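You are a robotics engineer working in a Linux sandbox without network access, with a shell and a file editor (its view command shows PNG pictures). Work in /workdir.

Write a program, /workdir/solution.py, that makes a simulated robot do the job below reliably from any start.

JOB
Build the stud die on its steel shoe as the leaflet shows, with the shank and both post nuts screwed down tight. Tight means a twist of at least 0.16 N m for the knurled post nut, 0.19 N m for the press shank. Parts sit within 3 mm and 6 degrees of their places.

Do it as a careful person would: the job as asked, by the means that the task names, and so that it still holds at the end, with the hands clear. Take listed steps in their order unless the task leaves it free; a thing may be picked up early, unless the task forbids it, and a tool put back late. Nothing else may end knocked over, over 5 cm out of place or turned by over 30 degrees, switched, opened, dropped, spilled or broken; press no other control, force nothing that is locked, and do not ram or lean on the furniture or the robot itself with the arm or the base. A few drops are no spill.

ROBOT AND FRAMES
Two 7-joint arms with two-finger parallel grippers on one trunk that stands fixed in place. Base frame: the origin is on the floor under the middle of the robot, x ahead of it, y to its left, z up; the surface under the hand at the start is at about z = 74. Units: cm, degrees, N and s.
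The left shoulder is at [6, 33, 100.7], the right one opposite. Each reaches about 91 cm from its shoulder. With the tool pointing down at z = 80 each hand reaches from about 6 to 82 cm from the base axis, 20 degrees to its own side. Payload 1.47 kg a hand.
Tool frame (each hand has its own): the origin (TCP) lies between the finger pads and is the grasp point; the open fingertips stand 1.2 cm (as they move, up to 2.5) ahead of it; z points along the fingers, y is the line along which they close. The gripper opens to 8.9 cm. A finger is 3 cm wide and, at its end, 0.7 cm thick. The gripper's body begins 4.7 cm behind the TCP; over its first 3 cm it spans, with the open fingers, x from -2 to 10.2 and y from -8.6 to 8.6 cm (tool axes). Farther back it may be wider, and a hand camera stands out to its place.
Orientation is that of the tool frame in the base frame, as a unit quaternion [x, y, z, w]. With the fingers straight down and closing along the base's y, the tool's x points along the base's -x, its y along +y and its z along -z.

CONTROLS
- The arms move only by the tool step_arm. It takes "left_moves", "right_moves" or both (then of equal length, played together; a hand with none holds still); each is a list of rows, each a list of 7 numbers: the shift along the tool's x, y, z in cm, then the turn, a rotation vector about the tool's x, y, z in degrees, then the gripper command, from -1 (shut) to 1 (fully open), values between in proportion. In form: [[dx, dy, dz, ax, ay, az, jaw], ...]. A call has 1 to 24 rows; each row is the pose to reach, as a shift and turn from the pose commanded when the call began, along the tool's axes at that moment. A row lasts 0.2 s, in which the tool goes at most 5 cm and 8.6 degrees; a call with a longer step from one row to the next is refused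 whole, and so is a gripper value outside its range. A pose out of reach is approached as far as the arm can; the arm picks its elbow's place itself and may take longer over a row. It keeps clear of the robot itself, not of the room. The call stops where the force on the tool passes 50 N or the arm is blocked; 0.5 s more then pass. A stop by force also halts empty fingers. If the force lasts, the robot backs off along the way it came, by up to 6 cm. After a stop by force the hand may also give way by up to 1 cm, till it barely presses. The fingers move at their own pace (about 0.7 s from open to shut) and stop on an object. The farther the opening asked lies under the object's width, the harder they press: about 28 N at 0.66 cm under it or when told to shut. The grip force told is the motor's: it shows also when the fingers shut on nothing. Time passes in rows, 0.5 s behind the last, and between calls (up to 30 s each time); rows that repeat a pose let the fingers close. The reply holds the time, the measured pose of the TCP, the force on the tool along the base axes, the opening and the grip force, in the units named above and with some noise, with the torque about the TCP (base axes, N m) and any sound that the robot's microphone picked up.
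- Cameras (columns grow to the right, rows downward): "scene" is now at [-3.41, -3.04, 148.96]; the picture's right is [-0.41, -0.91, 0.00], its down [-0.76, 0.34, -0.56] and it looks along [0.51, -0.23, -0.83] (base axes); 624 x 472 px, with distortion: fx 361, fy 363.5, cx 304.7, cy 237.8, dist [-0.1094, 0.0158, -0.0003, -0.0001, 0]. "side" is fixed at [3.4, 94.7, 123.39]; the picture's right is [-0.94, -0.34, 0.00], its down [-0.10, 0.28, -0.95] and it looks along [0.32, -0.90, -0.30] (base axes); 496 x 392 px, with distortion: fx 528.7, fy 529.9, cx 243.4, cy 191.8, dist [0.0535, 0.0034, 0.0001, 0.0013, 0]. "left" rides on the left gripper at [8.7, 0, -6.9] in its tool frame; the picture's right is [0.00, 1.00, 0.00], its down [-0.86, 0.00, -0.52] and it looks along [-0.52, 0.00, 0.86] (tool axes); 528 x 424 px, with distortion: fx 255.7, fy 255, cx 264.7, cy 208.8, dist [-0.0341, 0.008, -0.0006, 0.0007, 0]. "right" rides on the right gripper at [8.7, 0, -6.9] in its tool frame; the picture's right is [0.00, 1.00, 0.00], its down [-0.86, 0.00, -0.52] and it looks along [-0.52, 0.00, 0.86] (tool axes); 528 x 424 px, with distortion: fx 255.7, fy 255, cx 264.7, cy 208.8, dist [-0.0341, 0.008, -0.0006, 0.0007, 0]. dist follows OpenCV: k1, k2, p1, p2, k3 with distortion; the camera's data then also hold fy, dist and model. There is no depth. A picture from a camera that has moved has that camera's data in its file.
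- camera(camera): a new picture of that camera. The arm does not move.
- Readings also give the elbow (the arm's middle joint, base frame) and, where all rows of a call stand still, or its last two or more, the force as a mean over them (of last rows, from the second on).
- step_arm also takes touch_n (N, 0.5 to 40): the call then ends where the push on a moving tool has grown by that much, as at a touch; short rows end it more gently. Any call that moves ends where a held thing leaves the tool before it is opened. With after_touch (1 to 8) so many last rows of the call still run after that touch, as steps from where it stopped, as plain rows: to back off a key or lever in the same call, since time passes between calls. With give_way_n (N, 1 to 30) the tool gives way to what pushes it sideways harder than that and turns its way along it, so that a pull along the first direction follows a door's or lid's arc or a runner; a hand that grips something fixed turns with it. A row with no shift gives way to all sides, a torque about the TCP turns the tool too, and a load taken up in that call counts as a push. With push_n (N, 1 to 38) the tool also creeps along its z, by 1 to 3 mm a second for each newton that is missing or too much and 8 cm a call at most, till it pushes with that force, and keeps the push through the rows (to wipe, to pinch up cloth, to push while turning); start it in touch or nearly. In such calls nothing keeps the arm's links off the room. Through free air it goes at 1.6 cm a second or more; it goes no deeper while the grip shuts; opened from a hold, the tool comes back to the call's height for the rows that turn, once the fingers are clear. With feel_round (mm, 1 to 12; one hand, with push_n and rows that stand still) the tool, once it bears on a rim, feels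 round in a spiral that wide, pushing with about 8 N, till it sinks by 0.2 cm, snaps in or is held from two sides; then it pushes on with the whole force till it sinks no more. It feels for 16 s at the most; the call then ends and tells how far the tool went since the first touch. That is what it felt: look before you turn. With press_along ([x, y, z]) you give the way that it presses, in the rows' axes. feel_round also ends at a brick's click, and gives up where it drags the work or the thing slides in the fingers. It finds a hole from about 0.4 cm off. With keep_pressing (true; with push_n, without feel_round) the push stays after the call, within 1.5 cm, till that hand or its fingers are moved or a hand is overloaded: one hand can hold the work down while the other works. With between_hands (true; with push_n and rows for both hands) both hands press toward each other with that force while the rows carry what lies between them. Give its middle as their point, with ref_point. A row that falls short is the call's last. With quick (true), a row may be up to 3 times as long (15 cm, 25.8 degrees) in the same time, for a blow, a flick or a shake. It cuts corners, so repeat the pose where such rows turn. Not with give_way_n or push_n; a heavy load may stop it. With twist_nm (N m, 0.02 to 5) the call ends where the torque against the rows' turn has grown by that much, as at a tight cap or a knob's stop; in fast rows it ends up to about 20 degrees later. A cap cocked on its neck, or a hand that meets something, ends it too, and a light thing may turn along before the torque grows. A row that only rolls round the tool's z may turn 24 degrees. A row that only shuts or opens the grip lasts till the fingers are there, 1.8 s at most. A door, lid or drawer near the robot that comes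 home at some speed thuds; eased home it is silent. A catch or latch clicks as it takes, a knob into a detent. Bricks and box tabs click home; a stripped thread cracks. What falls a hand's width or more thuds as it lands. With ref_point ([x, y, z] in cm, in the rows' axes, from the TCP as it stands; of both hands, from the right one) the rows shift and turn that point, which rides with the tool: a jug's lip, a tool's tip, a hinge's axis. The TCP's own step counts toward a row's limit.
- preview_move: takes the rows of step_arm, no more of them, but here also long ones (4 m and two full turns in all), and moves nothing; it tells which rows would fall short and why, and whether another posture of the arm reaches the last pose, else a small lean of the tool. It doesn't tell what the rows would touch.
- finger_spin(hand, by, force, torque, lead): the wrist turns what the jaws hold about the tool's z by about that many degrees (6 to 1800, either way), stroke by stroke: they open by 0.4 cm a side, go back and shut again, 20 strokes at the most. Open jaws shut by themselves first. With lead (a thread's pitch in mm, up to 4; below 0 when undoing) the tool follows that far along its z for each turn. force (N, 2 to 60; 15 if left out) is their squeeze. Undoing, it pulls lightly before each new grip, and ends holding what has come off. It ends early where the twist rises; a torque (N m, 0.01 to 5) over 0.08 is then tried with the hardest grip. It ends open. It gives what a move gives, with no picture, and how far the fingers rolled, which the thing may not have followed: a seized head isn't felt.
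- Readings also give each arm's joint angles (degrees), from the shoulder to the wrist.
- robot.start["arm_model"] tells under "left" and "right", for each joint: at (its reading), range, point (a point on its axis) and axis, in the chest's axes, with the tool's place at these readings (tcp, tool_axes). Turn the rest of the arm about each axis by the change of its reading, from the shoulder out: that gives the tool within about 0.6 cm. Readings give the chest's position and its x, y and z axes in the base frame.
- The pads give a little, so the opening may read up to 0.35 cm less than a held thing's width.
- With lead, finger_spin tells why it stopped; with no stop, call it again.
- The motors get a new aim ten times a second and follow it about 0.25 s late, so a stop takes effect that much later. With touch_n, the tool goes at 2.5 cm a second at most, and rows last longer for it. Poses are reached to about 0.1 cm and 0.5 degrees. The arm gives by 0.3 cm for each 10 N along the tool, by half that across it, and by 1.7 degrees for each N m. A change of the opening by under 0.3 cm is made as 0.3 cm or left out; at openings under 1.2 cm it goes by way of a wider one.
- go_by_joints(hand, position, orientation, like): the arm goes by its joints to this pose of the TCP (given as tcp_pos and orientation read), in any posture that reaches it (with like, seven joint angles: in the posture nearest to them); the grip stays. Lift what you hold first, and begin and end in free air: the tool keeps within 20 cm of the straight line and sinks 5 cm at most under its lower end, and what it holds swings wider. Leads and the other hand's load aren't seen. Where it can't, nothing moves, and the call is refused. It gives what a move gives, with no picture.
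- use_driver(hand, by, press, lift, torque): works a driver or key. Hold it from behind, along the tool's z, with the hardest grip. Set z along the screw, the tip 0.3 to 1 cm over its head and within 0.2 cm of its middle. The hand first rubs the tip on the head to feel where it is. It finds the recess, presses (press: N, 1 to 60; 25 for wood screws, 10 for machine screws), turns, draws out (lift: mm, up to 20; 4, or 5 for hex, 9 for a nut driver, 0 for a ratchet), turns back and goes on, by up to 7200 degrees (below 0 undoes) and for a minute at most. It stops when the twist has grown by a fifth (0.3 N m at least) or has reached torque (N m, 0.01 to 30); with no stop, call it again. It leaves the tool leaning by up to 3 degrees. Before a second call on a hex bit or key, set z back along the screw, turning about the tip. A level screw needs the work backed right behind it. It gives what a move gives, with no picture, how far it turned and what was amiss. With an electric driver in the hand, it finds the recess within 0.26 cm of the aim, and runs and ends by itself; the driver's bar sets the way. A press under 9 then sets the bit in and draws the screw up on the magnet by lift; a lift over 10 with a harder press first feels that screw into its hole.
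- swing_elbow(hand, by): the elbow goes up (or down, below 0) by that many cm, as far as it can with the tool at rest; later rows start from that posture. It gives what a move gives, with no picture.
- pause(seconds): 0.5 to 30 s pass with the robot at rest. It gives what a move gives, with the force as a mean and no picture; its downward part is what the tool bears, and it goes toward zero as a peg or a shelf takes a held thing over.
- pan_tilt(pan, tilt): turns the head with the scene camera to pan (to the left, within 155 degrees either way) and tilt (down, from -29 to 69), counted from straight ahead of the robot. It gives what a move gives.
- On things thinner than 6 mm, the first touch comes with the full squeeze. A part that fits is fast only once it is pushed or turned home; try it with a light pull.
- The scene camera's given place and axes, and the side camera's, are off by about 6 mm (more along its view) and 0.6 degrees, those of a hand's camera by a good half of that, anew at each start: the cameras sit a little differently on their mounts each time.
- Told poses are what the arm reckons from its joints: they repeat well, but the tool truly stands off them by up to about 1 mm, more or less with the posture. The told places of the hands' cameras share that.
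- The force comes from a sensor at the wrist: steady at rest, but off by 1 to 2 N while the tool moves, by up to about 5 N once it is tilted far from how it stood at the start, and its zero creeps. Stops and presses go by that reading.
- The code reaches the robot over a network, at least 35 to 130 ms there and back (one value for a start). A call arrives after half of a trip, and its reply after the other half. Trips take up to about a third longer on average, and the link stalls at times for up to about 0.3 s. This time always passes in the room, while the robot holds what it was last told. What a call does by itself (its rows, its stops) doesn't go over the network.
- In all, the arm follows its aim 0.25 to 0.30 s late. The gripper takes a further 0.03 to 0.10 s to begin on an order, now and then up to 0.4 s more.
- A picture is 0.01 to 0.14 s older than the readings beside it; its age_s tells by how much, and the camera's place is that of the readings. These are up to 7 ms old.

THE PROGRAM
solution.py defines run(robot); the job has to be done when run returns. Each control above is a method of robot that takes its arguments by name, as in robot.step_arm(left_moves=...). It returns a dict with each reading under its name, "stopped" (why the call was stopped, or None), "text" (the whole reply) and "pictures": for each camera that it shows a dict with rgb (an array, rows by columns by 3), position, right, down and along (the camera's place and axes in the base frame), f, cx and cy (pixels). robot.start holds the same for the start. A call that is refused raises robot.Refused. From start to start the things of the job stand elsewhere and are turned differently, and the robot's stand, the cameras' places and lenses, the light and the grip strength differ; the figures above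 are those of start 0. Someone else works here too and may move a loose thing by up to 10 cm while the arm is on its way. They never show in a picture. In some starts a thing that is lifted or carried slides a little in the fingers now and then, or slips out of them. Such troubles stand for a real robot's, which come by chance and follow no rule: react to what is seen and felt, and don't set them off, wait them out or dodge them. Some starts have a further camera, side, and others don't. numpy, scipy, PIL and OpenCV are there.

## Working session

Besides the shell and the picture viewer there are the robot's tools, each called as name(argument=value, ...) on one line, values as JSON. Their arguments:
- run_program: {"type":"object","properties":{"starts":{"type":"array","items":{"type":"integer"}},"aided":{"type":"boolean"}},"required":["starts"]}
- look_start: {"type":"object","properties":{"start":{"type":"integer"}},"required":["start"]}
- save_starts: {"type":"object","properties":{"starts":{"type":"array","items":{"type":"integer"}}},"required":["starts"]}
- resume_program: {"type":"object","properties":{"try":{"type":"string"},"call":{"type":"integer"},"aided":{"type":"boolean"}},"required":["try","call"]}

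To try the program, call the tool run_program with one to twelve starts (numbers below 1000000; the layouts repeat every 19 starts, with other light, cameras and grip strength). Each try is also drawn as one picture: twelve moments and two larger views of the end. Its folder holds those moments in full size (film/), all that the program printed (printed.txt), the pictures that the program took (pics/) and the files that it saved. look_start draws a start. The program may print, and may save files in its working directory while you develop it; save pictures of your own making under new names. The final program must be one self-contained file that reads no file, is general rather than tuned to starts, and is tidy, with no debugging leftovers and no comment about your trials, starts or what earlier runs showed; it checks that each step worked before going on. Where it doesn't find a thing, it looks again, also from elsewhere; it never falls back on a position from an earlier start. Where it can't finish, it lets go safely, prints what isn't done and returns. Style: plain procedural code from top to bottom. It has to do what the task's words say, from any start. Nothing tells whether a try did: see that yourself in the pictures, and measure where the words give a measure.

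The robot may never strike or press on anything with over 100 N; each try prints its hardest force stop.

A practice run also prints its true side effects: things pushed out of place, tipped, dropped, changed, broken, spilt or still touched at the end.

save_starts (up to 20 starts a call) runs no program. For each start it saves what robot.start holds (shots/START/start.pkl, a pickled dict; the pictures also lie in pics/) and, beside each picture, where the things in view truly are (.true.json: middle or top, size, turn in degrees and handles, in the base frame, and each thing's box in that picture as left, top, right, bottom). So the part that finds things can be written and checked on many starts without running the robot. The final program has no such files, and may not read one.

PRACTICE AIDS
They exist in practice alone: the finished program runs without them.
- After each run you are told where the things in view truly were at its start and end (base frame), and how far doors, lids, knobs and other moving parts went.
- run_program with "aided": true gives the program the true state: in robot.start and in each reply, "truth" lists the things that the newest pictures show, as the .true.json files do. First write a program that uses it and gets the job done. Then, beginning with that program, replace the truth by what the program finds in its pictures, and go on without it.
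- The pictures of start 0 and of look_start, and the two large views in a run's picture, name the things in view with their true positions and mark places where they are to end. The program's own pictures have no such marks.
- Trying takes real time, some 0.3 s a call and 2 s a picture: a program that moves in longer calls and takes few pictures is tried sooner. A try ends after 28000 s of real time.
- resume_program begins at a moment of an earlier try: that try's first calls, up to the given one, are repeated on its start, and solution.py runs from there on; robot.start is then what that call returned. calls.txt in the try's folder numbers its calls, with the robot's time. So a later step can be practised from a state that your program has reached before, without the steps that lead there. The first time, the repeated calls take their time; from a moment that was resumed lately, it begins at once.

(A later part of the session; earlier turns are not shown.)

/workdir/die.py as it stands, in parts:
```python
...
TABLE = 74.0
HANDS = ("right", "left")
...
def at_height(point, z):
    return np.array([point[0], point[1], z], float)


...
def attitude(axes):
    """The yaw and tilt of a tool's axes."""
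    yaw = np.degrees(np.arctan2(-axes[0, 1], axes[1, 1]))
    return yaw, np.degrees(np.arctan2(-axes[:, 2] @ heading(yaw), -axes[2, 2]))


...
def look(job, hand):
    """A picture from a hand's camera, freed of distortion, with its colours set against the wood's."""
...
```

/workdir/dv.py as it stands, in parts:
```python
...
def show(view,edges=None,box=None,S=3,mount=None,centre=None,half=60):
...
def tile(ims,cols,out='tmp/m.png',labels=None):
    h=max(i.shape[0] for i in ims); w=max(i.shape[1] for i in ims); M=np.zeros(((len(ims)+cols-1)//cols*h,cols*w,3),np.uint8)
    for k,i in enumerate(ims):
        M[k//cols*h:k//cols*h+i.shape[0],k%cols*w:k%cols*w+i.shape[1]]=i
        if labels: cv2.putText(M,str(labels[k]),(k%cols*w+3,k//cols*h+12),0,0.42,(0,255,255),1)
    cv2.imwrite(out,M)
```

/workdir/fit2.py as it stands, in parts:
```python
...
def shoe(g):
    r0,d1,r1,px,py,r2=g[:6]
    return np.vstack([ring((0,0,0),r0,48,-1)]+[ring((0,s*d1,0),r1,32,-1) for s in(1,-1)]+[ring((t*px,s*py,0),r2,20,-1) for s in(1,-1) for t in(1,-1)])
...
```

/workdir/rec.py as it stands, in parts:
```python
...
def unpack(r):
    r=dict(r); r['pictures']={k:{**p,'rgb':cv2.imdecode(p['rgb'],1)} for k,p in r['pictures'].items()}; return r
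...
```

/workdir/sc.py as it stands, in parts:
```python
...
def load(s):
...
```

```bash
cd /workdir; for s in 76 77 78 79 80 81 82 83 84 85; do echo "== $s"; grep -E "^(INJECT|the part slipped|TROUBLE|[a-z ]+ [0-9.]+ call)" runs/021_start$s/out.txt | awk '/call [0-9]+$/{seat=$0} /^INJECT/{inj=$0} /^the part slipped/{getline t; print seat" | "(inj?inj:"REAL")" | "t; inj=""}' | cut -c1-190; done; cat t14.py
```

```text
== 76
anvil 119.8 call 61 | INJECT anvil [40.35, 14.77, 84.7] 0.0 | TROUBLE at call 76 151.7 [40.35 14.77 84.7 ] 0.0
bronze pilot 305.2 call 160 | INJECT bronze pilot [42.51, -13.89, 95.01] 0.0 | TROUBLE at call 175 341.9 [ 42.51 -13.89  95.01] 0.0
nest pin 457.8 call 238 | INJECT nest pin [53.05, -26.2, 82.27] 0.0 | TROUBLE at call 248 479.6 [ 53.05 -26.2   82.27] 0.0
stop collar 587.2 call 302 | INJECT stop collar [36.46, 9.33, 80.71] 0.0 | TROUBLE at call 309 605.5 [36.46  9.33 80.71] 0.0
die spring 788.0 call 394 | INJECT die spring [50.04, -38.82, 94.31] 0.0 | TROUBLE at call 412 822.4 [ 50.04 -38.82  94.31] 0.0
== 77
bronze pilot 181.3 call 88 | INJECT bronze pilot [49.92, -19.87, 82.45] 0.0 | TROUBLE at call 107 228.3 [ 49.92 -19.87  82.45] 0.0
headed dowel 906.8 call 420 | INJECT headed dowel [50.09, -17.52, 93.33] 0.0 | TROUBLE at call 432 932.0 [ 50.09 -17.52  93.33] 0.0
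== 78
anvil 77.3 call 44 | REAL | TROUBLE at call 53 112.4 [ 54.68 -25.64  82.57] 0.0
== 79
anvil 77.4 call 44 | REAL | TROUBLE at call 51 105.2 [ 52.91 -13.54  95.06] 0.0
== 80
nest pin 341.9 call 169 | INJECT nest pin [47.96, -18.77, 82.14] 0.0 | TROUBLE at call 187 380.2 [ 47.96 -18.77  82.14] 0.0
nest pin 341.9 call 169 | INJECT nest pin [48.11, -18.75, 81.98] 0.0 | TROUBLE at call 207 422.8 [ 48.11 -18.75  81.98] 0.0
== 81
anvil 116.3 call 59 | INJECT anvil [54.89, -18.96, 81.3] 0.0 | TROUBLE at call 77 152.4 [ 54.89 -18.96  81.3 ] 0.0
anvil 116.3 call 59 | REAL | TROUBLE at call 78 153.4 [ 54.85 -19.06  84.94] 0.0
nest pin 446.0 call 255 | INJECT nest pin [51.06, -10.83, 82.06] 0.0 | TROUBLE at call 264 466.9 [ 51.06 -10.83  82.06] 0.0
nest pin 551.1 call 308 | INJECT nest pin [56.56, 21.9, 81.98] 0.0 | TROUBLE at call 321 581.0 [56.56 21.9  81.98] 0.0
die spring 909.7 call 475 | INJECT die spring [55.05, -23.73, 93.19] 0.0 | TROUBLE at call 493 946.4 [ 55.05 -23.73  93.19] 0.0
punch 1051.6 call 542 | INJECT punch [55.12, -10.2, 92.26] 0.0 | TROUBLE at call 555 1080.0 [ 55.12 -10.2   92.26] 0.0
punch 1097.2 call 563 | INJECT punch [55.03, -19.01, 93.32] 0.0 | TROUBLE at call 579 1135.9 [ 55.03 -19.01  93.32] 0.0
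headed dowel 1244.5 call 631 | INJECT headed dowel [58.61, 8.27, 97.03] 0.0 | TROUBLE at call 639 1263.6 [58.61  8.27 97.03] 0.0
== 82
bronze pilot 254.7 call 126 | INJECT bronze pilot [55.19, -25.03, 81.91] 0.0 | TROUBLE at call 145 295.1 [ 55.19 -25.03  81.91] 0.0
bronze pilot 254.7 call 126 | REAL | TROUBLE at call 146 296.1 [ 54.9  -25.08  85.25] 0.0
bronze pilot 254.7 call 126 | INJECT bronze pilot [54.92, -24.91, 80.93] 0.0 | TROUBLE at call 272 498.4 [ 54.92 -24.91  80.93] 0.0
punch 989.1 call 499 | INJECT punch [54.99, -20.4, 95.55] 0.0 | TROUBLE at call 507 1011.6 [ 54.99 -20.4   95.55] 0.0
headed dowel 1163.1 call 579 | INJECT headed dowel [60.95, 4.02, 89.95] 0.0 | TROUBLE at call 587 1181.8 [60.95  4.02 89.95] 0.0
shank 1575.4 call 791 | REAL | TROUBLE at call 818 1631.8 [ 41.03 -40.01  79.62] 0.0
shank 1575.4 call 791 | REAL | TROUBLE at call 848 1684.6 [ 41.02 -37.89  86.56] 0.0
post nut 1938.6 call 904 | INJECT post nut [61.14, -42.59, 83.61] 0.0 | TROUBLE at call 911 1953.4 [ 61.14 -42.59  83.61] 0.0
== 83
stop collar 409.5 call 196 | INJECT stop collar [49.97, -1.18, 92.99] 0.0 | TROUBLE at call 208 435.9 [49.97 -1.18 92.99] 0.0
punch 730.6 call 332 | INJECT punch [49.95, -5.3, 97.92] 0.0 | TROUBLE at call 341 755.7 [49.95 -5.3  97.92] 0.0
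headed dowel 916.0 call 412 | INJECT headed dowel [53.73, 12.98, 97.05] 0.0 | TROUBLE at call 420 935.6 [53.73 12.98 97.05] 0.0
== 84
anvil 79.0 call 44 | REAL | TROUBLE at call 52 109.4 [40.61  8.78 93.46] 0.0
anvil 79.0 call 44 | REAL | TROUBLE at call 86 172.1 [ 39.9  -10.87  82.62] 0.0
== 85
nest pin 381.2 call 181 | INJECT nest pin [66.18, 19.28, 95.99] 0.0 | TROUBLE at call 195 412.9 [66.18 19.28 95.99] 0.0
punch plate 837.2 call 391 | INJECT punch plate [53.25, -12.4, 92.0] 0.0 | TROUBLE at call 407 875.5 [ 53.25 -12.4   92.  ] 0.0
punch 969.5 call 457 | INJECT punch [70.96, 23.38, 83.77] 0.0 | TROUBLE at call 465 990.8 [70.96 23.38 83.77] 0.0
import pickle,sys
log=pickle.load(open(f'runs/{sys.argv[1]}/log.pkl','rb'))
a,b=int(sys.argv[2]),int(sys.argv[3])
for n in range(a,min(b,len(log))):
    nm,k,r=log[n]
    if isinstance(r,str): print(n,nm,'REFUSED',r); continue
    if nm=='camera': print(n,'camera'); continue
    h='left' if 'left_moves' in k or k.get('hand')=='left' or k.get('camera')=='left' else 'right'
    rows=k.get(h+'_moves')
    first=[l for l in r['text'].split('\n') if not l.startswith(('time','left_','right_','chest','head'))]
    print(n,nm,h,len(rows) if rows else '',round(r['time'],1),r[h+'_tcp_pos'],r[h+'_grip_width'],r[h+'_joint angles'],'|',' '.join(first)[:int(sys.argv[4]) if len(sys.argv)>4 else 260])
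```

```bash
cd /workdir; s=83; grep -vE "^  (again|down)|^TROUBLE|^cal" runs/021_start$s/out.txt | sed -n '/^shank/,$p' | cut -c1-260 | head -24; head -4 runs/021_start83/out.txt; echo; s=85;  grep -B6 -A6 "blocked" runs/021_start$s/out.txt | cut -c1-330 | head -70
```

```text
shank 1122.8 call 513
EMPTY  inspect shank 0.13 0.28 [0.6  0.2  0.75] [0.52 0.17 0.66] -90.4
  sight shank right 0 0.0 230 0.1 0.37 1.0 [0.12 0.06] 1.5
the shank is not where it was; looking again
  strays shank [(True, [51.3, -43.7, 74.0], 50.0, 0.69, np.float64(0.49)), (False, [50.1, -0.4, 84.8], 0.0, 0.41, 0.29), (False, [54.7, 23.6, 75.8], 0.0, 0.49, 0.27), (False, [50.1, -19.4, 84.8], 0.0, 0.43, 0.27)]
  truth {}
  sight shank right 0 0.0 230 0.1 0.36 1.0 [0.18 0.06] 0.0
the shank is not where it was; looking again
  strays shank [(False, [46.1, 42.2, 74.0], 0.0, 0.55, 0.44), (False, [49.2, 42.0, 74.0], 0.0, 0.61, 0.43), (False, [51.9, 42.2, 74.0], 0.0, 0.5, 0.36), (False, [57.8, 41.8, 74.0], 0.0, 0.46, 0.35)]
  truth {}
  sight shank left 0 0.9 260 2.4 0.11 0.24 [1.14 1.62] 0.0
the shank is not where it was; looking again
  strays shank [(False, [50.8, 0.1, 84.8], 0.0, 0.58, np.float64(0.44)), (False, [50.8, -20.0, 84.8], 0.0, 0.54, np.float64(0.42)), (False, [62.5, 43.6, 74.0], 0.0, 0.56, np.float64(0.4)), (False, [53.1, -4.9, 76.5], 0.0, 0.51, np.float64(0.36))]
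  truth {}
  sight shank right 0 0.0 230 0.3 0.44 0.48 [0.49 0.4 ] -0.0
  grip 0.0 [ 0.02 -0.    5.08] [-0.9, 0.4, 1.7] [70.0, 26.3, -39.5, 100.1, 19.1, 60.3, -26.2]
the shank was not gripped; looking again
  strays shank [(False, [54.8, 15.2, 75.8], 0.0, 0.45, np.float64(0.31)), (True, [51.3, -43.7, 74.0], 50.0, 0.68, np.float64(0.28)), (False, [54.7, 23.7, 75.8], 0.0, 0.49, np.float64(0.28)), (False, [54.8, 26.9, 75.8], 0.0, 0.44, np.float64(0.26))]
  truth {}
  sight shank right 0 0.0 220 0.0 0.63 0.38 [-1.12  0.51] -0.0
the shank is not where it was; looking again
  strays shank [(False, [49.1, 42.0, 74.0], 0.0, 0.6, np.float64(0.42)), (False, [52.0, 42.2, 74.0], 0.0, 0.51, np.float64(0.36)), (False, [55.3, 19.1, 75.8], 0.0, 0.45, np.float64(0.33)), (False, [57.4, 41.9, 74.0], 0.0, 0.46, np.float64(0.33))]
  truth {}
  sight shank left 0 0.9 270 2.5 0.09 0.34 [-1.32  1.32] 0.0
cal right [-0.22 -0.06 -0.34 -0.17 -0.15 -0.5  50.   -9.94 74.01  0.02 -0.06 90.21] 0.95
cal left [  0.05   0.38   0.14  -0.64  -0.01  -0.08  50.01 -10.01  73.99   0.05  -0.09  90.13] 0.92
plate [92, 42] plate [83, 24] spring [91, 89, 54] pilot [92, 39] nut [96, 95, 73] collar [88, 83, 47] anvil [94, 93, 57] shank [67, 31] dowel [93, 93, 29] pin [92, 92, 91, 91, 50] punch [82, 81, 45] 
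anvil 80.3 call 44

  check 0.93 1.0 [0.13 0.02] -90.4
HOME  inspect headed dowel 0.7 0.83 [ 0.  -0.1  0. ] [-0.04 -0.09 -0.07] -90.4
shank 1288.4 call 613
EMPTY  inspect shank 0.28 0.23 [-0.2  -0.3   1.25] [-0.17 -0.26  1.38] -90.4
  sight shank right 0 0.0 100 0.2 0.68 1.0 [-0.18  0.18] -3.0
  end shade 0.04
the right arm was stopped on its way: stopped in row 24 (right hand): the arm was blocked (forearm on something outside); the commanded pose is now the measured one; looking again
TROUBLE at call 627 1324.3 [ 49.83 -29.41  83.96] 3.85
the right arm was stopped on its way: stopped in row 2 (right hand): the arm was blocked; the commanded pose is now the measured one; looking again
TROUBLE at call 628 1325.2 [ 49.77 -29.31  84.7 ] 3.85
the right arm was stopped on its way: stopped in row 4 (right hand): the arm was blocked; the commanded pose is now the measured one; looking again
TROUBLE at call 630 1327.6 [ 49.66 -29.28  97.42] 3.85
the right arm was stopped on its way: stopped in row 2 (right hand): the arm was blocked; the commanded pose is now the measured one; looking again
TROUBLE at call 631 1328.5 [ 49.58 -29.24  97.74] 3.85
  again [('nut', 96, 96), ('nut', 94, 94), ('shank', 63, 60)]
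  truth {}
  sight shank right 0 0.0 457 0.2 0.73 1.0 [-0.06 -0.06] 3.0
  down [ 0.03 -0.07  0.05] None
  grip 2.47 [-2.31  0.    1.47] [1.0, 0.0, 0.3] [-22.7, 18.0, 28.4, 134.5, -16.8, 30.5, 99.0]
```

```bash
cd /workdir; python3 t14.py 021_start85 618 640 200; python3 - <<'EOF'
import pickle
log=pickle.load(open('/workdir/runs/021_start85/log.pkl','rb'))
for n in (625,626,627,628,629,630,631):
    r=log[n][2]; print(n,r.get('right_elbow'),r.get('right_orientation'),r.get('right_ft_force'))
print(log[0][2]['arm_model']['right'])
EOF
ls runs/021_start85/film; cat runs/021_start85/calls.txt | sed -n '625,630p' | cut -c1-150
```

```text
618 step_arm left 20 1302.1 [59.33, -5.76, 97.8] 8.84 [27.7, 42.3, 15.7, 55.7, -10.7, 83.1, 4.7] | left joints allow a turn about the tool's z of: [190.0, -180.0]
619 camera
620 step_arm left 20 1306.8 [59.37, -5.73, 97.88] 8.84 [19.6, 45.1, 32.1, 54.8, -22.0, 85.2, -100.4] | left joints allow a turn about the tool's z of: [80.0, -290.0]
621 camera
622 step_arm left 4 1308.5 [56.93, -4.02, 105.0] 8.84 [18.6, 38.5, 33.2, 53.6, -19.8, 92.5, -101.0] | left joints allow a turn about the tool's z of: [80.0, -290.0]
623 step_arm left 24 1313.9 [30.02, 52.02, 108.13] 8.84 [-41.2, -33.6, 1.9, 128.5, 1.3, 84.9, -1.4] | left joints allow a turn about the tool's z of: [260.0, -260.0]
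624 step_arm left 2 1314.9 [30.0, 51.99, 108.11] 8.84 [-41.2, -33.7, 1.9, 128.6, 1.2, 84.9, -1.5] | left joints allow a turn about the tool's z of: [260.0, -260.0]
625 step_arm right 14 1318.3 [49.88, -27.49, 80.26] 3.85 [126.7, -21.8, -119.9, 132.9, -30.2, 39.7, 108.9] | right joints allow a turn about the tool's z of: [80.0, -310.0]
626 camera
627 step_arm right 24 1324.3 [49.83, -29.41, 83.96] 3.85 [86.4, -82.1, -96.1, 130.0, -44.5, 54.7, -67.8] | right joints allow a turn about the tool's z of: [300.0, -120.0] the right forearm leant on something, up to 16 N stops so far: 1 stopped in row 24 (right hand): the arm was blocked (forearm on someth
628 step_arm right 3 1325.2 [49.77, -29.31, 84.7] 3.85 [86.3, -81.7, -95.0, 130.1, -43.7, 55.1, -67.2] | right joints allow a turn about the tool's z of: [300.0, -120.0] the right forearm leant on something, up to 27 N stops so far: 2 stopped in row 2 (right hand): the arm was blocked; the commanded pose
629 step_arm right 3 1326.3 [49.76, -29.3, 88.78] 3.85 [85.5, -79.9, -89.5, 129.7, -40.0, 58.1, -65.4] | right joints allow a turn about the tool's z of: [300.0, -120.0] stops so far: 2
630 step_arm right 6 1327.6 [49.66, -29.28, 97.42] 3.85 [85.4, -77.3, -78.1, 126.0, -33.0, 65.2, -61.1] | right joints allow a turn about the tool's z of: [300.0, -130.0] the right forearm leant on something, up to 30 N stops so far: 3 stopped in row 4 (right hand): the arm was blocked; the commanded pose
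631 step_arm right 3 1328.5 [49.58, -29.24, 97.74] 3.85 [85.3, -77.1, -77.7, 126.0, -32.7, 65.4, -60.9] | right joints allow a turn about the tool's z of: [300.0, -130.0] the right forearm leant on something, up to 26 N stops so far: 4 stopped in row 2 (right hand): the arm was blocked; the commanded pose
632 step_arm right 3 1329.7 [49.65, -29.25, 101.71] 3.85 [86.2, -75.1, -73.3, 122.7, -29.1, 68.7, -59.4] | right joints allow a turn about the tool's z of: [290.0, -140.0] stops so far: 4
633 step_arm right 3 1330.9 [49.62, -29.21, 104.96] 3.85 [86.9, -73.3, -70.0, 119.5, -26.4, 71.4, -58.2] | right joints allow a turn about the tool's z of: [280.0, -140.0] stops so far: 4
634 step_arm right 12 1333.9 [51.08, -21.44, 104.94] 8.89 [69.2, -26.8, -46.8, 126.5, -27.0, 54.8, 20.3] | right joints allow a turn about the tool's z of: [170.0, -220.0] stops so far: 4
635 camera
636 step_arm right 6 1335.8 [69.06, -21.13, 104.94] 8.89 [56.4, 27.5, -58.9, 87.3, 29.6, 59.6, -17.2] | right joints allow a turn about the tool's z of: [210.0, -170.0] stops so far: 4
637 camera
638 step_arm right 8 1338.1 [71.03, -44.91, 104.94] 8.89 [32.4, 34.1, -61.0, 80.3, 36.4, 64.1, -19.5] | right joints allow a turn about the tool's z of: [200.0, -170.0] stops so far: 4
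639 camera
625 [17.61, -41.0, 126.91] [0.767, -0.642, 0.001, -0.001] [0.6, 0.0, 0.4]
626 None None None
627 [9.39, -62.4, 104.2] [0.672, 0.625, 0.292, -0.271] [0.2, -1.1, 0.6]
628 [9.39, -62.3, 104.51] [0.673, 0.624, 0.291, -0.272] [0.2, -1.3, 0.7]
629 [9.0, -62.2, 105.9] [0.673, 0.624, 0.291, -0.272] [0.4, -0.9, 0.6]
630 [8.79, -61.7, 108.19] [0.673, 0.624, 0.291, -0.271] [0.4, -1.0, 0.5]
631 [8.8, -61.61, 108.31] [0.673, 0.624, 0.291, -0.272] [0.3, -1.3, 0.4]
{'at': [40.62, -12.4, -2.28, 105.95, -0.47, 86.48, -141.61], 'range': [[-175.0, 175.0], [-116.0, 118.0], [-175.0, 175.0], [-3.0, 181.0], [-175.0, 175.0], [-95.0, 178.0], [-175.0, 175.0]], 'point': [[6.0, -33.0, 0.0], [6.0, -33.0, 0.0], [1.22, -37.1, 28.62], [5.25, -33.92, 29.74], [32.45, -12.43, 35.35], [32.45, -12.43, 35.35], [38.4, -7.71, 25.65]], 'axis': [[0.0, 0.0, 1.0], [-0.651, 0.7591, 0.0], [-0.163, -0.1398, 0.9767], [-0.621, 0.7838, 0.0085], [0.782, 0.6202, -0.0621], [-0.6214, 0.7835, 0.0003], [-0.0008, -0.0002, -1.0]], 'slides': [False, False, False, False, False, False, False], 'tcp': [38.39, -7.71, 10.67], 'tool_axes': [[-1.0, -0.0005, 0.0008], [-0.0005, 1.0, -0.0002], [-0.0008, -0.0002, -1.0]]}
00_0s.png
01_56s.png
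02_117s.png
03_193s.png
04_303s.png
05_474s.png
06_655s.png
07_863s.png
08_1064s.png
09_1318s.png
10_1715s.png
11_2016s.png
625 1318.3 s step_arm
626 1318.4 s camera
627 1324.3 s step_arm
628 1325.2 s step_arm
629 1326.3 s step_arm
630 1327.6 s step_arm
```

```bash
cd /workdir; cat > kin.py <<'EOF'
import numpy as np,pickle,glob,cv2
from scipy.spatial.transform import Rotation as R
def rod(v): return cv2.Rodrigues(np.asarray(v,float))[0]
class Arm:
    def __init__(s,m):
        s.at=np.array(m['at']); s.p=np.array(m['point'])+[0,0,100.7]; s.a=np.array(m['axis']); s.tcp=np.array(m['tcp'])+[0,0,100.7]; s.ax=np.array(m['tool_axes']).T; s.range=np.array(m['range'])
    def fk(s,q):
        Rm=np.eye(3); t=np.zeros(3); P=[];A=[]
        for i in range(7):
            p=Rm@s.p[i]+t; a=Rm@s.a[i]; P.append(p);A.append(a)
            r=rod(a/np.linalg.norm(a)*np.radians(q[i]-s.at[i])); Rm=r@Rm; t=r@(t-p)+p
        return Rm@s.tcp+t,Rm@s.ax,np.array(P),np.array(A)
    def step(s,q,pos,ax,W=np.ones(7),n=3):
        for _ in range(n):
            p,r,P,A=s.fk(q); e=np.r_[(pos-p)/100,R.from_matrix(ax@r.T).as_rotvec()]
            J=np.vstack([np.cross(A,(p-P)/100).T,A.T])*W
            q=q+np.degrees(W*(J.T@np.linalg.solve(J@J.T+1e-6*np.eye(6),e)))
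        return q
def slim(run):
    import os
    f='tmp/slim_'+run+'.pkl'
    if not os.path.exists(f):
        log=pickle.load(open(f'runs/{run}/log.pkl','rb'))
        pickle.dump([(n,k,r if isinstance(r,str) else {a:b for a,b in r.items() if a!='pictures'}) for n,k,r in log],open(f,'wb'))
    return pickle.load(open(f,'rb'))
def moves(log):
    last=log[0][2]
    for n,(nm,k,r) in enumerate(log[1:],1):
        if isinstance(r,str) or nm=='camera': continue
        if nm=='step_arm':
            h='left' if 'left_moves' in k else 'right'
            p0=np.array(last[h+'_tcp_pos']); a0=R.from_quat(last[h+'_orientation']).as_matrix()
            yield n,h,last,r,[(p0+a0@np.array(x[:3]),a0@rod(np.radians(x[3:6]))) for x in k[h+'_moves']]
        last=r
EOF
cat > t23.py <<'EOF'
from kin import *
np.set_printoptions(suppress=True,precision=0,linewidth=200)
log=slim('021_start85'); arms={h:Arm(log[0][2]['arm_model'][h]) for h in('left','right')}
for n,h,a,b,poses in moves(log):
    if len(poses)>12 and n>590 and n<660:
        q=np.array(a[h+'_joint angles'])
        for p,ax in poses: q=arms[h].step(q,p,ax)
        print(n,h,np.array(a[h+'_joint angles']),np.array(b[h+'_joint angles']),q,np.array(b[h+'_elbow']),arms[h].fk(q)[2][3])
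for run in sorted(glob.glob('runs/019*')+glob.glob('runs/021*')):
    log=slim(run[5:]); E=np.array([r['right_elbow']+r['left_elbow']+r['right_joint angles']+r['left_joint angles'] for n,k,r in log if not isinstance(r,str) and 'right_elbow' in r])
    sy=float([l for l in open(run+'/out.txt') if l.startswith('cal right')][-1].split('[')[1].split()[7])
    print(run[5:],'wall',round(sy-60),'R elbow y',E[:,1].min(),E[:,1].max(),'z',E[:,2].min(),'x',E[:,0].min(),'j3',E[:,8].min(),E[:,8].max(),'| L y',E[:,4].min(),E[:,4].max(),'z',E[:,5].min(),'j3',E[:,15].min(),E[:,15].max(), sum('leant' in r['text'] for n,k,r in log if not isinstance(r,str)))
EOF
python3 t23.py
```

```text
596 left [ 6. 35. 10. 99. -8. 26. -1.] [ 19.  51.  28.  55.  -8.  63. -42.] [ 19.  51.  28.  54.  -8.  63. -43.] [ 30.  22. 116.] [ 30.  22. 115.]
600 left [ 19.  51.  28.  56.  -8.  62. -43.] [ 18.  52.  27.  59.  -8.  58. -43.] [ 18.  52.  27.  59.  -8.  58. -43.] [ 30.  23. 115.] [ 30.  22. 115.]
608 left [ 20.  48.  28.  50.  -7.  70. -42.] [ 39.  43.  -3.  54.   2.  83. 109.] [ 39.  43.  -3.  54.   1.  82. 109.] [ 25.  18. 118.] [ 25.  18. 118.]
610 left [ 39.  43.  -3.  54.   2.  83. 109.] [ 30.  44.  14.  54. -10.  83.   4.] [ 30.  44.  14.  54. -10.  83.   4.] [ 26.  20. 118.] [ 26.  20. 118.]
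612 left [ 30.  44.  14.  54. -10.  83.   4.] [  22.   46.   30.   54.  -22.   85. -101.] [  22.   46.   31.   54.  -22.   85. -101.] [ 27.  21. 118.] [ 28.  21. 118.]
615 left [  23.   44.   31.   50.  -21.   90. -102.] [36. 42.  0. 54.  0. 84. 79.] [36. 42.  1. 54. -1. 84. 79.] [ 25.  19. 119.] [ 25.  19. 119.]
618 left [ 39.  42.  -5.  56.   4.  83. 108.] [ 28.  42.  16.  56. -11.  83.   5.] [29. 42. 13. 56. -8. 83.  4.] [ 26.  21. 119.] [ 26.  21. 119.]
620 left [ 28.  42.  16.  56. -11.  83.   5.] [  20.   45.   32.   55.  -22.   85. -100.] [  19.   45.   33.   55.  -23.   85. -100.] [ 28.  22. 118.] [ 28.  22. 118.]
623 left [  19.   38.   33.   54.  -20.   92. -101.] [-41. -34.   2. 128.   1.  85.  -1.] [-42. -34.   3. 129.   1.  85.  -2.] [ -3.  25. 128.] [ -3.  25. 128.]
625 right [ 50. -65. -36. 131. -34. 106.  46.] [ 127.  -22. -120.  133.  -30.   40.  109.] [ 130.  -20. -123.  133.  -27.   39.  107.] [ 18. -41. 127.] [ 18. -40. 127.]
627 right [ 127.  -22. -120.  133.  -30.   40.  109.] [ 86. -82. -96. 130. -44.  55. -68.] [ 88. -84. -95. 127. -43.  59. -71.] [  9. -62. 104.] [ 10. -62. 103.]
645 left [-41. -34.   2. 129.   1.  85.  -2.] [-14.  -3.  47. 112.   3.  50.  -2.] [-16.  -3.  48. 112.   3.  50.  -2.] [  9.  30. 130.] [  9.  30. 130.]
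654 right [-22. -43.   0. 134.  -0.  88.   0.] [-26.   7.  34. 133.  -6.  41.  95.] [-29.   8.  36. 133.  -7.  41.  95.] [ 14. -34. 129.] [ 15. -34. 129.]
019_start39 wall -80 R elbow y -58.4 -13.99 z 108.3 x -13.91 j3 -24.6 131.4 | L y 11.41 45.49 z 112.71 j3 -35.5 32.8 0
019_start40 wall -90 R elbow y -47.61 -22.49 z 125.6 x -6.49 j3 -45.0 30.9 | L y 12.39 32.7 z 115.2 j3 -10.5 34.9 0
019_start41 wall -80 R elbow y -50.11 -6.1 z 109.39 x -9.22 j3 -20.6 141.0 | L y 10.21 44.0 z 108.09 j3 -30.7 32.0 0
019_start42 wall -75 R elbow y -48.89 -4.88 z 105.0 x -18.29 j3 -48.3 142.2 | L y 15.9 61.39 z 108.41 j3 -114.8 32.7 0
019_start43 wall -75 R elbow y -44.41 -18.62 z 109.58 x -9.28 j3 -19.6 79.0 | L y 14.78 41.97 z 108.08 j3 -31.2 31.2 0
019_start44 wall -85 R elbow y -50.1 -8.19 z 114.53 x -8.91 j3 -41.3 109.9 | L y 14.3 38.8 z 116.21 j3 -26.6 58.9 0
019_start45 wall -70 R elbow y -54.91 -6.69 z 97.09 x -13.7 j3 -3.1 163.4 | L y 18.59 46.22 z 121.7 j3 -33.7 29.9 0
019_start46 wall -90 R elbow y -46.3 -10.19 z 115.98 x -16.0 j3 -41.0 142.7 | L y 11.7 43.59 z 114.99 j3 -29.3 36.9 0
019_start47 wall -70 R elbow y -50.31 -4.51 z 106.39 x -10.69 j3 -11.4 146.2 | L y 13.68 58.2 z 106.1 j3 -117.1 26.6 0
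019_start48 wall -85 R elbow y -49.91 -17.99 z 112.18 x -13.59 j3 -45.0 65.3 | L y 9.3 52.3 z 112.59 j3 -43.5 34.1 0
019_start52 wall -85 R elbow y -49.7 -16.91 z 111.3 x -21.68 j3 -39.7 48.8 | L y 12.01 50.5 z 115.99 j3 -34.3 37.2 0
019_start53 wall -75 R elbow y -47.81 -10.41 z 105.49 x -13.49 j3 -15.1 142.8 | L y 11.99 50.1 z 110.99 j3 -42.1 32.1 0
021_start76 wall -90 R elbow y -55.31 -19.31 z 115.01 x -14.41 j3 -58.2 72.1 | L y 12.82 40.6 z 115.8 j3 -27.6 49.8 0
021_start77 wall -80 R elbow y -57.89 -12.49 z 112.1 x -13.3 j3 -31.3 153.2 | L y 11.69 44.01 z 113.8 j3 -30.4 32.6 0
021_start78 wall -90 R elbow y -52.19 -12.32 z 104.9 x -12.09 j3 -146.4 101.9 | L y 4.62 37.31 z 105.72 j3 -24.9 132.6 0
021_start79 wall -80 R elbow y -47.69 -3.3 z 101.7 x -13.01 j3 -150.9 121.9 | L y 3.31 40.31 z 95.8 j3 -23.6 116.2 0
021_start80 wall -75 R elbow y -47.97 -10.99 z 110.9 x -21.29 j3 -44.7 154.2 | L y 13.99 48.78 z 110.69 j3 -34.7 64.2 0
021_start81 wall -75 R elbow y -58.01 -10.89 z 105.4 x -13.58 j3 -158.3 92.9 | L y 13.39 55.41 z 106.7 j3 -133.2 150.2 0
021_start82 wall -85 R elbow y -61.41 -5.01 z 106.88 x -12.8 j3 -126.3 111.4 | L y 12.1 38.81 z 112.82 j3 -26.5 124.6 0
021_start83 wall -70 R elbow y -60.0 -5.29 z 107.29 x -15.89 j3 -97.1 142.3 | L y 5.79 46.0 z 106.51 j3 -33.4 96.8 0
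021_start84 wall -90 R elbow y -48.69 -11.5 z 111.78 x -19.5 j3 -84.7 70.9 | L y 5.79 43.7 z 109.0 j3 -29.3 108.7 0
021_start85 wall -70 R elbow y -62.4 -6.29 z 102.5 x -11.52 j3 -152.2 149.2 | L y 15.22 41.51 z 109.91 j3 -26.5 124.4 4
```

```bash
cd /workdir; f(){ grep -vE "^  (again|down)|^TROUBLE|^cal|^EMPTY|^HOME" runs/021_start$1/out.txt | sed -n "/$2/,\$p" | sed 's/np.float64//g' | cut -c1-${4:-200} | head -$3; }; echo == 80; f 80 "^nest pin 341" 32; echo == 81; f 81 "^anvil 116" 40;  f 81 "^headed dowel 1244" 24; grep -n "force" runs/021_start81/out.txt | cut -c1-250
```

```text
== 80
nest pin 341.9 call 169
  sight nest pin right 0 0.0 180 0.1 0.89 0.59 [ 0.06 -0.08] 0.0
  grip 1.2 [ 0.02 -0.    4.81] [-0.5, -0.3, 0.5] [55.0, 55.4, -2.8, 62.7, 2.6, 62.0, 52.2]
  held [-0.08  0.02 -0.  ] [ 0.48 -0.  ] [0.44, 0.36, 0.41, 0.39]
  base [-0.02 -0.01] 0.0 0.63
INJECT nest pin [47.96, -18.77, 82.14] 0.0
the part slipped out of the fingers; looking again
  inspect nest pin 0.55 0.61 [ 0.6  -0.5   0.75] [ 0.8  -0.57  0.64] -90.1
  sight nest pin right 0 0.0 270 0.4 0.64 0.64 [ 0.04 -0.03] -0.0
  grip 1.27 [-0.02 -0.    4.82] [-3.0, -0.3, 1.4] [24.8, 11.4, -7.1, 132.1, 2.3, 37.0, -74.2]
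  held [-0.01 -0.02 -0.55] [0.29 0.  ] [0.28, 0.32, 0.36, 0.3]
  base [-0.02 -0.03] 0.03 0.66
INJECT nest pin [48.11, -18.75, 81.98] 0.0
the part slipped out of the fingers; looking again
  inspect nest pin 0.43 0.52 [0.6 0.4 0. ] [0.64 0.38 0.05] -90.1
  strays nest pin [(False, [44.3, 37.9, 74.0], 0.0, 0.95, 0.62), (False, [46.8, 21.7, 74.3], 0.0, 0.62, 0.62), (False, [46.8, 17.9, 74.3], 0.0, 0.55, 0.55), (False, [46.8, 9.0, 74.3], 0.0, 0.49, 0.49)
  truth {(48.4, -18.5, 80.0): 13, (41.9, -18.8, 77.0): 0, (48.1, -11.1, 77.0): 0, (41.9, -11.2, 77.0): 0, (47.3, -19.0, 77.5): 47}
  sight nest pin right 30 0.9 270 5.8 0.91 1.0 [0.14 1.07] -0.0
the nest pin is not where it was; looking again
  inspect nest pin 0.41 0.35 [-0.6  0.6  0. ] [-0.57  0.62 -0.15] -90.1
  strays nest pin [(False, [46.8, 9.7, 74.3], 0.0, 0.57, (0.57)), (False, [46.3, 22.5, 74.3], 0.0, 0.55, (0.55)), (False, [46.8, 13.6, 74.3], 0.0, 0.47, (0.47)), (False, [46.3, 18.6, 74.3], 0.0, 0.46,
  truth {(47.3, -19.0, 77.5): 47, (41.9, -18.8, 77.0): 0, (48.1, -11.1, 77.0): 0, (41.9, -11.2, 77.0): 0}
  sight nest pin right 0 0.0 190 0.0 0.84 0.41 [1.09 0.29] 0.0
the nest pin is not where it was; looking again
  inspect nest pin 0.4 0.29 [-0.6  0.6  0. ] [-0.62  0.55 -0.17] -90.1
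  strays nest pin [(False, [47.0, 18.2, 74.3], 0.0, 0.55, (0.55)), (False, [46.9, 22.1, 74.3], 0.0, 0.54, (0.54)), (False, [47.0, 13.3, 74.3], 0.0, 0.46, (0.46)), (False, [54.7, 38.4, 74.0], 0.0, 0.64
  truth {(47.3, -19.0, 77.5): 47, (41.9, -18.8, 77.0): 0, (48.1, -11.1, 77.0): 0, (41.9, -11.2, 77.0): 0}
  sight nest pin right 0 0.0 190 0.3 0.87 0.41 [ 0.87 -0.15] 0.0
  grip 0.0 [-0.04 -0.    4.81] [0.1, 0.0, 0.0] [45.5, 49.0, 7.6, 74.5, -6.9, 56.8, 44.3]
the nest pin was not gripped; looking again
  inspect nest pin 0.39 0.39 [0.6 0.4 0. ] [ 0.58  0.37 -0.07] -90.1
  strays nest pin [(False, [46.8, 21.7, 74.3], 0.0, 0.6, (0.6)), (False, [46.8, 17.9, 74.3], 0.0, 0.54, (0.54)), (False, [46.9, 14.0, 74.3], 0.0, 0.5, (0.5)), (False, [48.6, 37.3, 74.0], 0.0, 0.56, (0
== 81
anvil 116.3 call 59
  sight anvil right 10 0.0 160 0.9 0.95 0.73 [-0.13  0.22] -0.0
  grip 2.31 [-0.27  0.    4.13] [0.0, 0.4, 0.0] [3.2, 53.8, 45.2, 85.1, -53.5, 57.5, 84.9]
  held [ 0.05 -0.01  0.01] [-0.14 -0.  ] [0.74, 0.57, 0.12, 0.05]
  base [-0.08 -0.02] -0.06 0.73
INJECT anvil [54.89, -18.96, 81.3] 0.0
the part slipped out of the fingers; looking again
the part slipped out of the fingers; looking again
  inspect anvil 0.53 0.51 [-0.6  0.6  0. ] [-0.63  0.67  0.15] -90.0
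  sight anvil right 10 0.0 140 1.2 0.55 0.49 [-0.35  0.43] -0.0
  grip 2.42 [-0.28 -0.    4.13] [-1.7, -2.0, 0.1] [-15.3, 22.8, 35.5, 124.4, -37.5, 37.4, 87.8]
  held [0.01 0.   0.  ] [ 0.38 -0.  ] [0.24, 0.09, 0.07, 0.18]
  base [-0.08 -0.01] 0.02 0.51
  lower 0.91 [0.08 0.04] [-0.   0.4  0.5]
  lower 0.9 [ 0.08 -0.02] [ 0.  -0.2  1.2]
  held [ 0.01 -0.03  0.  ] [ 0.22 -0.  ] [0.3, 0.16, 0.01, 0.12]
  lower 0.88 [0.05 0.04] [-0.1  0.9  0.4]
  lower 0.87 [ 0.06 -0.01] [-0.3  0.2  0.4]
  held [ 0.01 -0.03  0.  ] [ 0.5 -0. ] [0.2, 0.03, 0.09, 0.07]
  lower 0.83 [0.05 0.01] [-0.3 -0.2  0.6]
  lower 0.82 [0.04 0.02] [-0.7 -0.4  0.9]
  lower 0.78 [0.03 0.02] [-0.7  0.2  0.6]
  held [-0.01 -0.01 -0.  ] [1.12 0.  ] [0.24, 0.14, 0.08, 0.08]
  lower 0.94 [0.   0.04] [0.1 0.2 0.4]
  lower 0.92 [ 0.03 -0.01] [-0.9  1.2  1.9]
  lower 0.97 [ 0.08 -0.04] [-0.4  0.2  0.6]
  held [-0.04 -0.02  0.  ] [ 1.71 -0.  ] [0.29, 0.06, 0.08, 0.15]
  lower 0.92 [ 0.04 -0.02] [-0.3  0.1  1.1]
  lower 0.91 [0.02 0.03] [-0.6  0.3  2. ]
  held [ 0.05 -0.   -0.  ] [ 0.94 -0.  ] [0.24, 0.07, 0.01, 0.02]
  lower 0.92 [0.04 0.03] [-0.4  0.6  1.2]
  lower 0.9 [0.01 0.02] [-0.3 -0.1  1.3]
  held [-0.02 -0.01  0.  ] [-0.52 -0.  ] [0.3, 0.13, -0.03, 0.09]
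  lower 0.78 [0.04 0.03] [-0.3  0.   0.9]
  lower 0.76 [-0.01 -0.01] [-0.6 -0.   0.7]
  held [ 0.13 -0.01  0.  ] [ 0.33 -0.  ] [0.29, 0.07, 0.15, 0.16]
  lower 1.05 [ 0.04 -0.04] [-0.4  0.2  1. ]
  lower 1.05 [ 0.03 -0.01] [-0.5  0.4  0.9]
  held [-0.09 -0.    0.01] [ 0.67 -0.  ] [0.34, 0.14, 0.13, 0.16]
the anvil does not go home; looking again
headed dowel 1244.5 call 631
  sight headed dowel right 0 0.0 270 0.1 0.95 0.96 [-0.04  0.12] 0.0
  grip 1.61 [ 0.02 -0.    5.76] [-0.4, 0.2, -0.1] [25.8, 61.7, 25.4, 53.5, -23.9, 69.1, -42.5]
INJECT headed dowel [58.61, 8.27, 97.03] 0.0
the part slipped out of the fingers; looking again
  inspect headed dowel 0.17 0.22 [-0.4  0.5  0.5] [-0.38  0.52  0.63] -90.1
  strays headed dowel [(True, [58.2, 2.8, 74.0], 270.0, 0.52, 0.5), (False, [61.6, 22.0, 75.8], 0.0, 0.39, 0.3), (False, [80.9, -57.7, 74.0], 0.0, 0.4, 0.24), (False, [39.0, -65.0, 74.0], 0.0, 0.41, 0
  truth {(61.0, 14.0, 76.4): 0}
the right arm was stopped on its way: stopped in row 15 (right hand): the force on the tool passed its limit at 50 N (the readings are from after the stop); the commanded pose is now the measured one;
  inspect headed dowel 0.19 0.26 [-0.5  0.3  0.5] [-0.51  0.21  0.35] -90.1
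  truth {(61.0, 14.0, 76.4): 0}
the right arm was stopped on its way: stopped in row 15 (right hand): the force on the tool passed its limit at 52 N (the readings are from after the stop); the commanded pose is now the measured one;
  inspect headed dowel 0.18 0.26 [-0.5  0.5  0.5] [-0.41  0.55  0.57] -90.1
  truth {(61.0, 14.0, 76.4): 0}
  sight headed dowel left 30 0.0 450 3.1 0.81 1.0 [0.12 0.12] 1.5
  grip 1.01 [-2.3 -0.   1.9] [0.0, -0.5, 0.1] [11.2, 35.7, 12.9, 107.4, 40.6, 32.4, -101.3]
the headed dowel was not gripped; looking again
  inspect headed dowel 0.28 0.22 [ 0.6 -0.5  2.5] [ 0.64 -0.52  2.46] -90.1
  strays headed dowel [(False, [61.6, 21.9, 75.8], 0.0, 0.39, 0.3), (True, [58.9, 2.8, 74.0], 280.0, 0.49, (0.26)), (False, [81.2, -54.4, 74.0], 0.0, 0.38, 0.24), (True, [60.7, 39.1, 74.0], 10.0, 0.44
  truth {(61.0, 14.0, 76.4): 0}
  sight headed dowel left 0 0.0 170 0.6 0.55 0.33 [ 1.38 -0.24] 0.0
the headed dowel is not where it was; looking again
  inspect headed dowel 0.26 0.32 [ 0.6  -0.3   2.75] [ 0.53 -0.25  2.75] -90.1
  strays headed dowel [(False, [54.1, 37.3, 74.0], 0.0, 0.54, (0.43)), (True, [58.8, 3.0, 74.0], 280.0, 0.57, (0.35)), (False, [56.3, 21.1, 75.8], 0.0, 0.39, (0.33)), (False, [62.1, 21.0, 75.8], 0.0, 
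233:the right arm was stopped on its way: stopped in row 15 (right hand): the force on the tool passed its limit at 50 N (the readings are from after the stop); the commanded pose is now the measured one; looking again
238:the right arm was stopped on its way: stopped in row 15 (right hand): the force on the tool passed its limit at 52 N (the readings are from after the stop); the commanded pose is now the measured one; looking again
```

```bash
cd /workdir
cat > lv.py <<'EOF'
"""views of a run without replaying the program: lv.views(run, calls)"""
import pickle,numpy as np,types,rec,die
from dv import *
class Run:
    def __init__(s,run):
        s.log=pickle.load(open(f'runs/{run}/log.pkl','rb')); s.out=open(f'runs/{run}/out.txt').read().split('\n')
        s.job=Record(mount={},wood={h:np.log([.7,.5,.3]) for h in HANDS},shoe_for={})
        for h in HANDS:
            n=np.array([l for l in s.out if l.startswith('cal '+h)][-1].split('[')[1].split(']')[0].split(),float)
            s.job.mount[h]=n[:6]; s.job.shoe_for[h]=Record(position=at_height(n[6:8],TABLE),yaw=n[11])
        s.shoe=s.job.shoe_for['right']; s.cams=[n for n,c in enumerate(s.log) if c[0]=='camera']
    def reading(s,n):
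        while s.log[n][0]=='camera' or isinstance(s.log[n][2],str): n-=1
        return s.log[n][2]
    def pose(s,n):
        h=s.log[n][1]['camera']; r=s.reading(n); return h,np.array(r[h+'_tcp_pos']),attitude(Rotation.from_quat(r[h+'_orientation']).as_matrix())
    def view(s,n):
        s.job.reading=s.reading(n); s.job.robot=types.SimpleNamespace(camera=lambda camera:rec.unpack(s.log[n][2]))
        v=die.look(s.job,s.log[n][1]['camera']); v.call=n; t=s.log[n][2].get('truth',[]); v.truth=t.get('things',[]) if isinstance(t,dict) else t
        return v
    def sweeps(s):
        S=[n for n in s.cams if abs(s.pose(n)[1][2]-105)<0.5 and abs(s.pose(n)[2][1]-20)<1.5]
        return [S[i:i+8] for i in range(0,len(S),8)]
EOF
cat > t24.py <<'EOF'
from lv import *
ims=[]
for run,k in (('021_start78',1),('021_start80',1)):
    R=Run(run); S=R.sweeps(); A=[R.view(n) for n in S[0]]; B=[R.view(n) for n in S[k]]
    for a in A[:2]+A[4:6]:
        b=min(B,key=lambda b:np.linalg.norm(a.position-b.position)+99*(a.hand!=b.hand)); print(a.position-b.position)
        c=R.shoe.position+[0,0,3]
        ia,ib=show(a,centre=c,S=2,half=80),show(b,centre=c,S=2,half=80)
        ims+=[ib,np.clip(cv2.absdiff(ia,ib).astype(int)*4,0,255).astype(np.uint8)]
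tile(ims,4)
EOF
python3 t24.py
```

```text
[-0.06  0.08  0.08]
[ 0.    0.05 -0.02]
[ 0.07  0.09 -0.14]
[-0.01  0.08  0.01]
[-3.89 -6.84 -0.02]
[-3.78 -7.07 -0.01]
[-3.67  8.06 -0.09]
[-3.72  7.9  -0.07]
```

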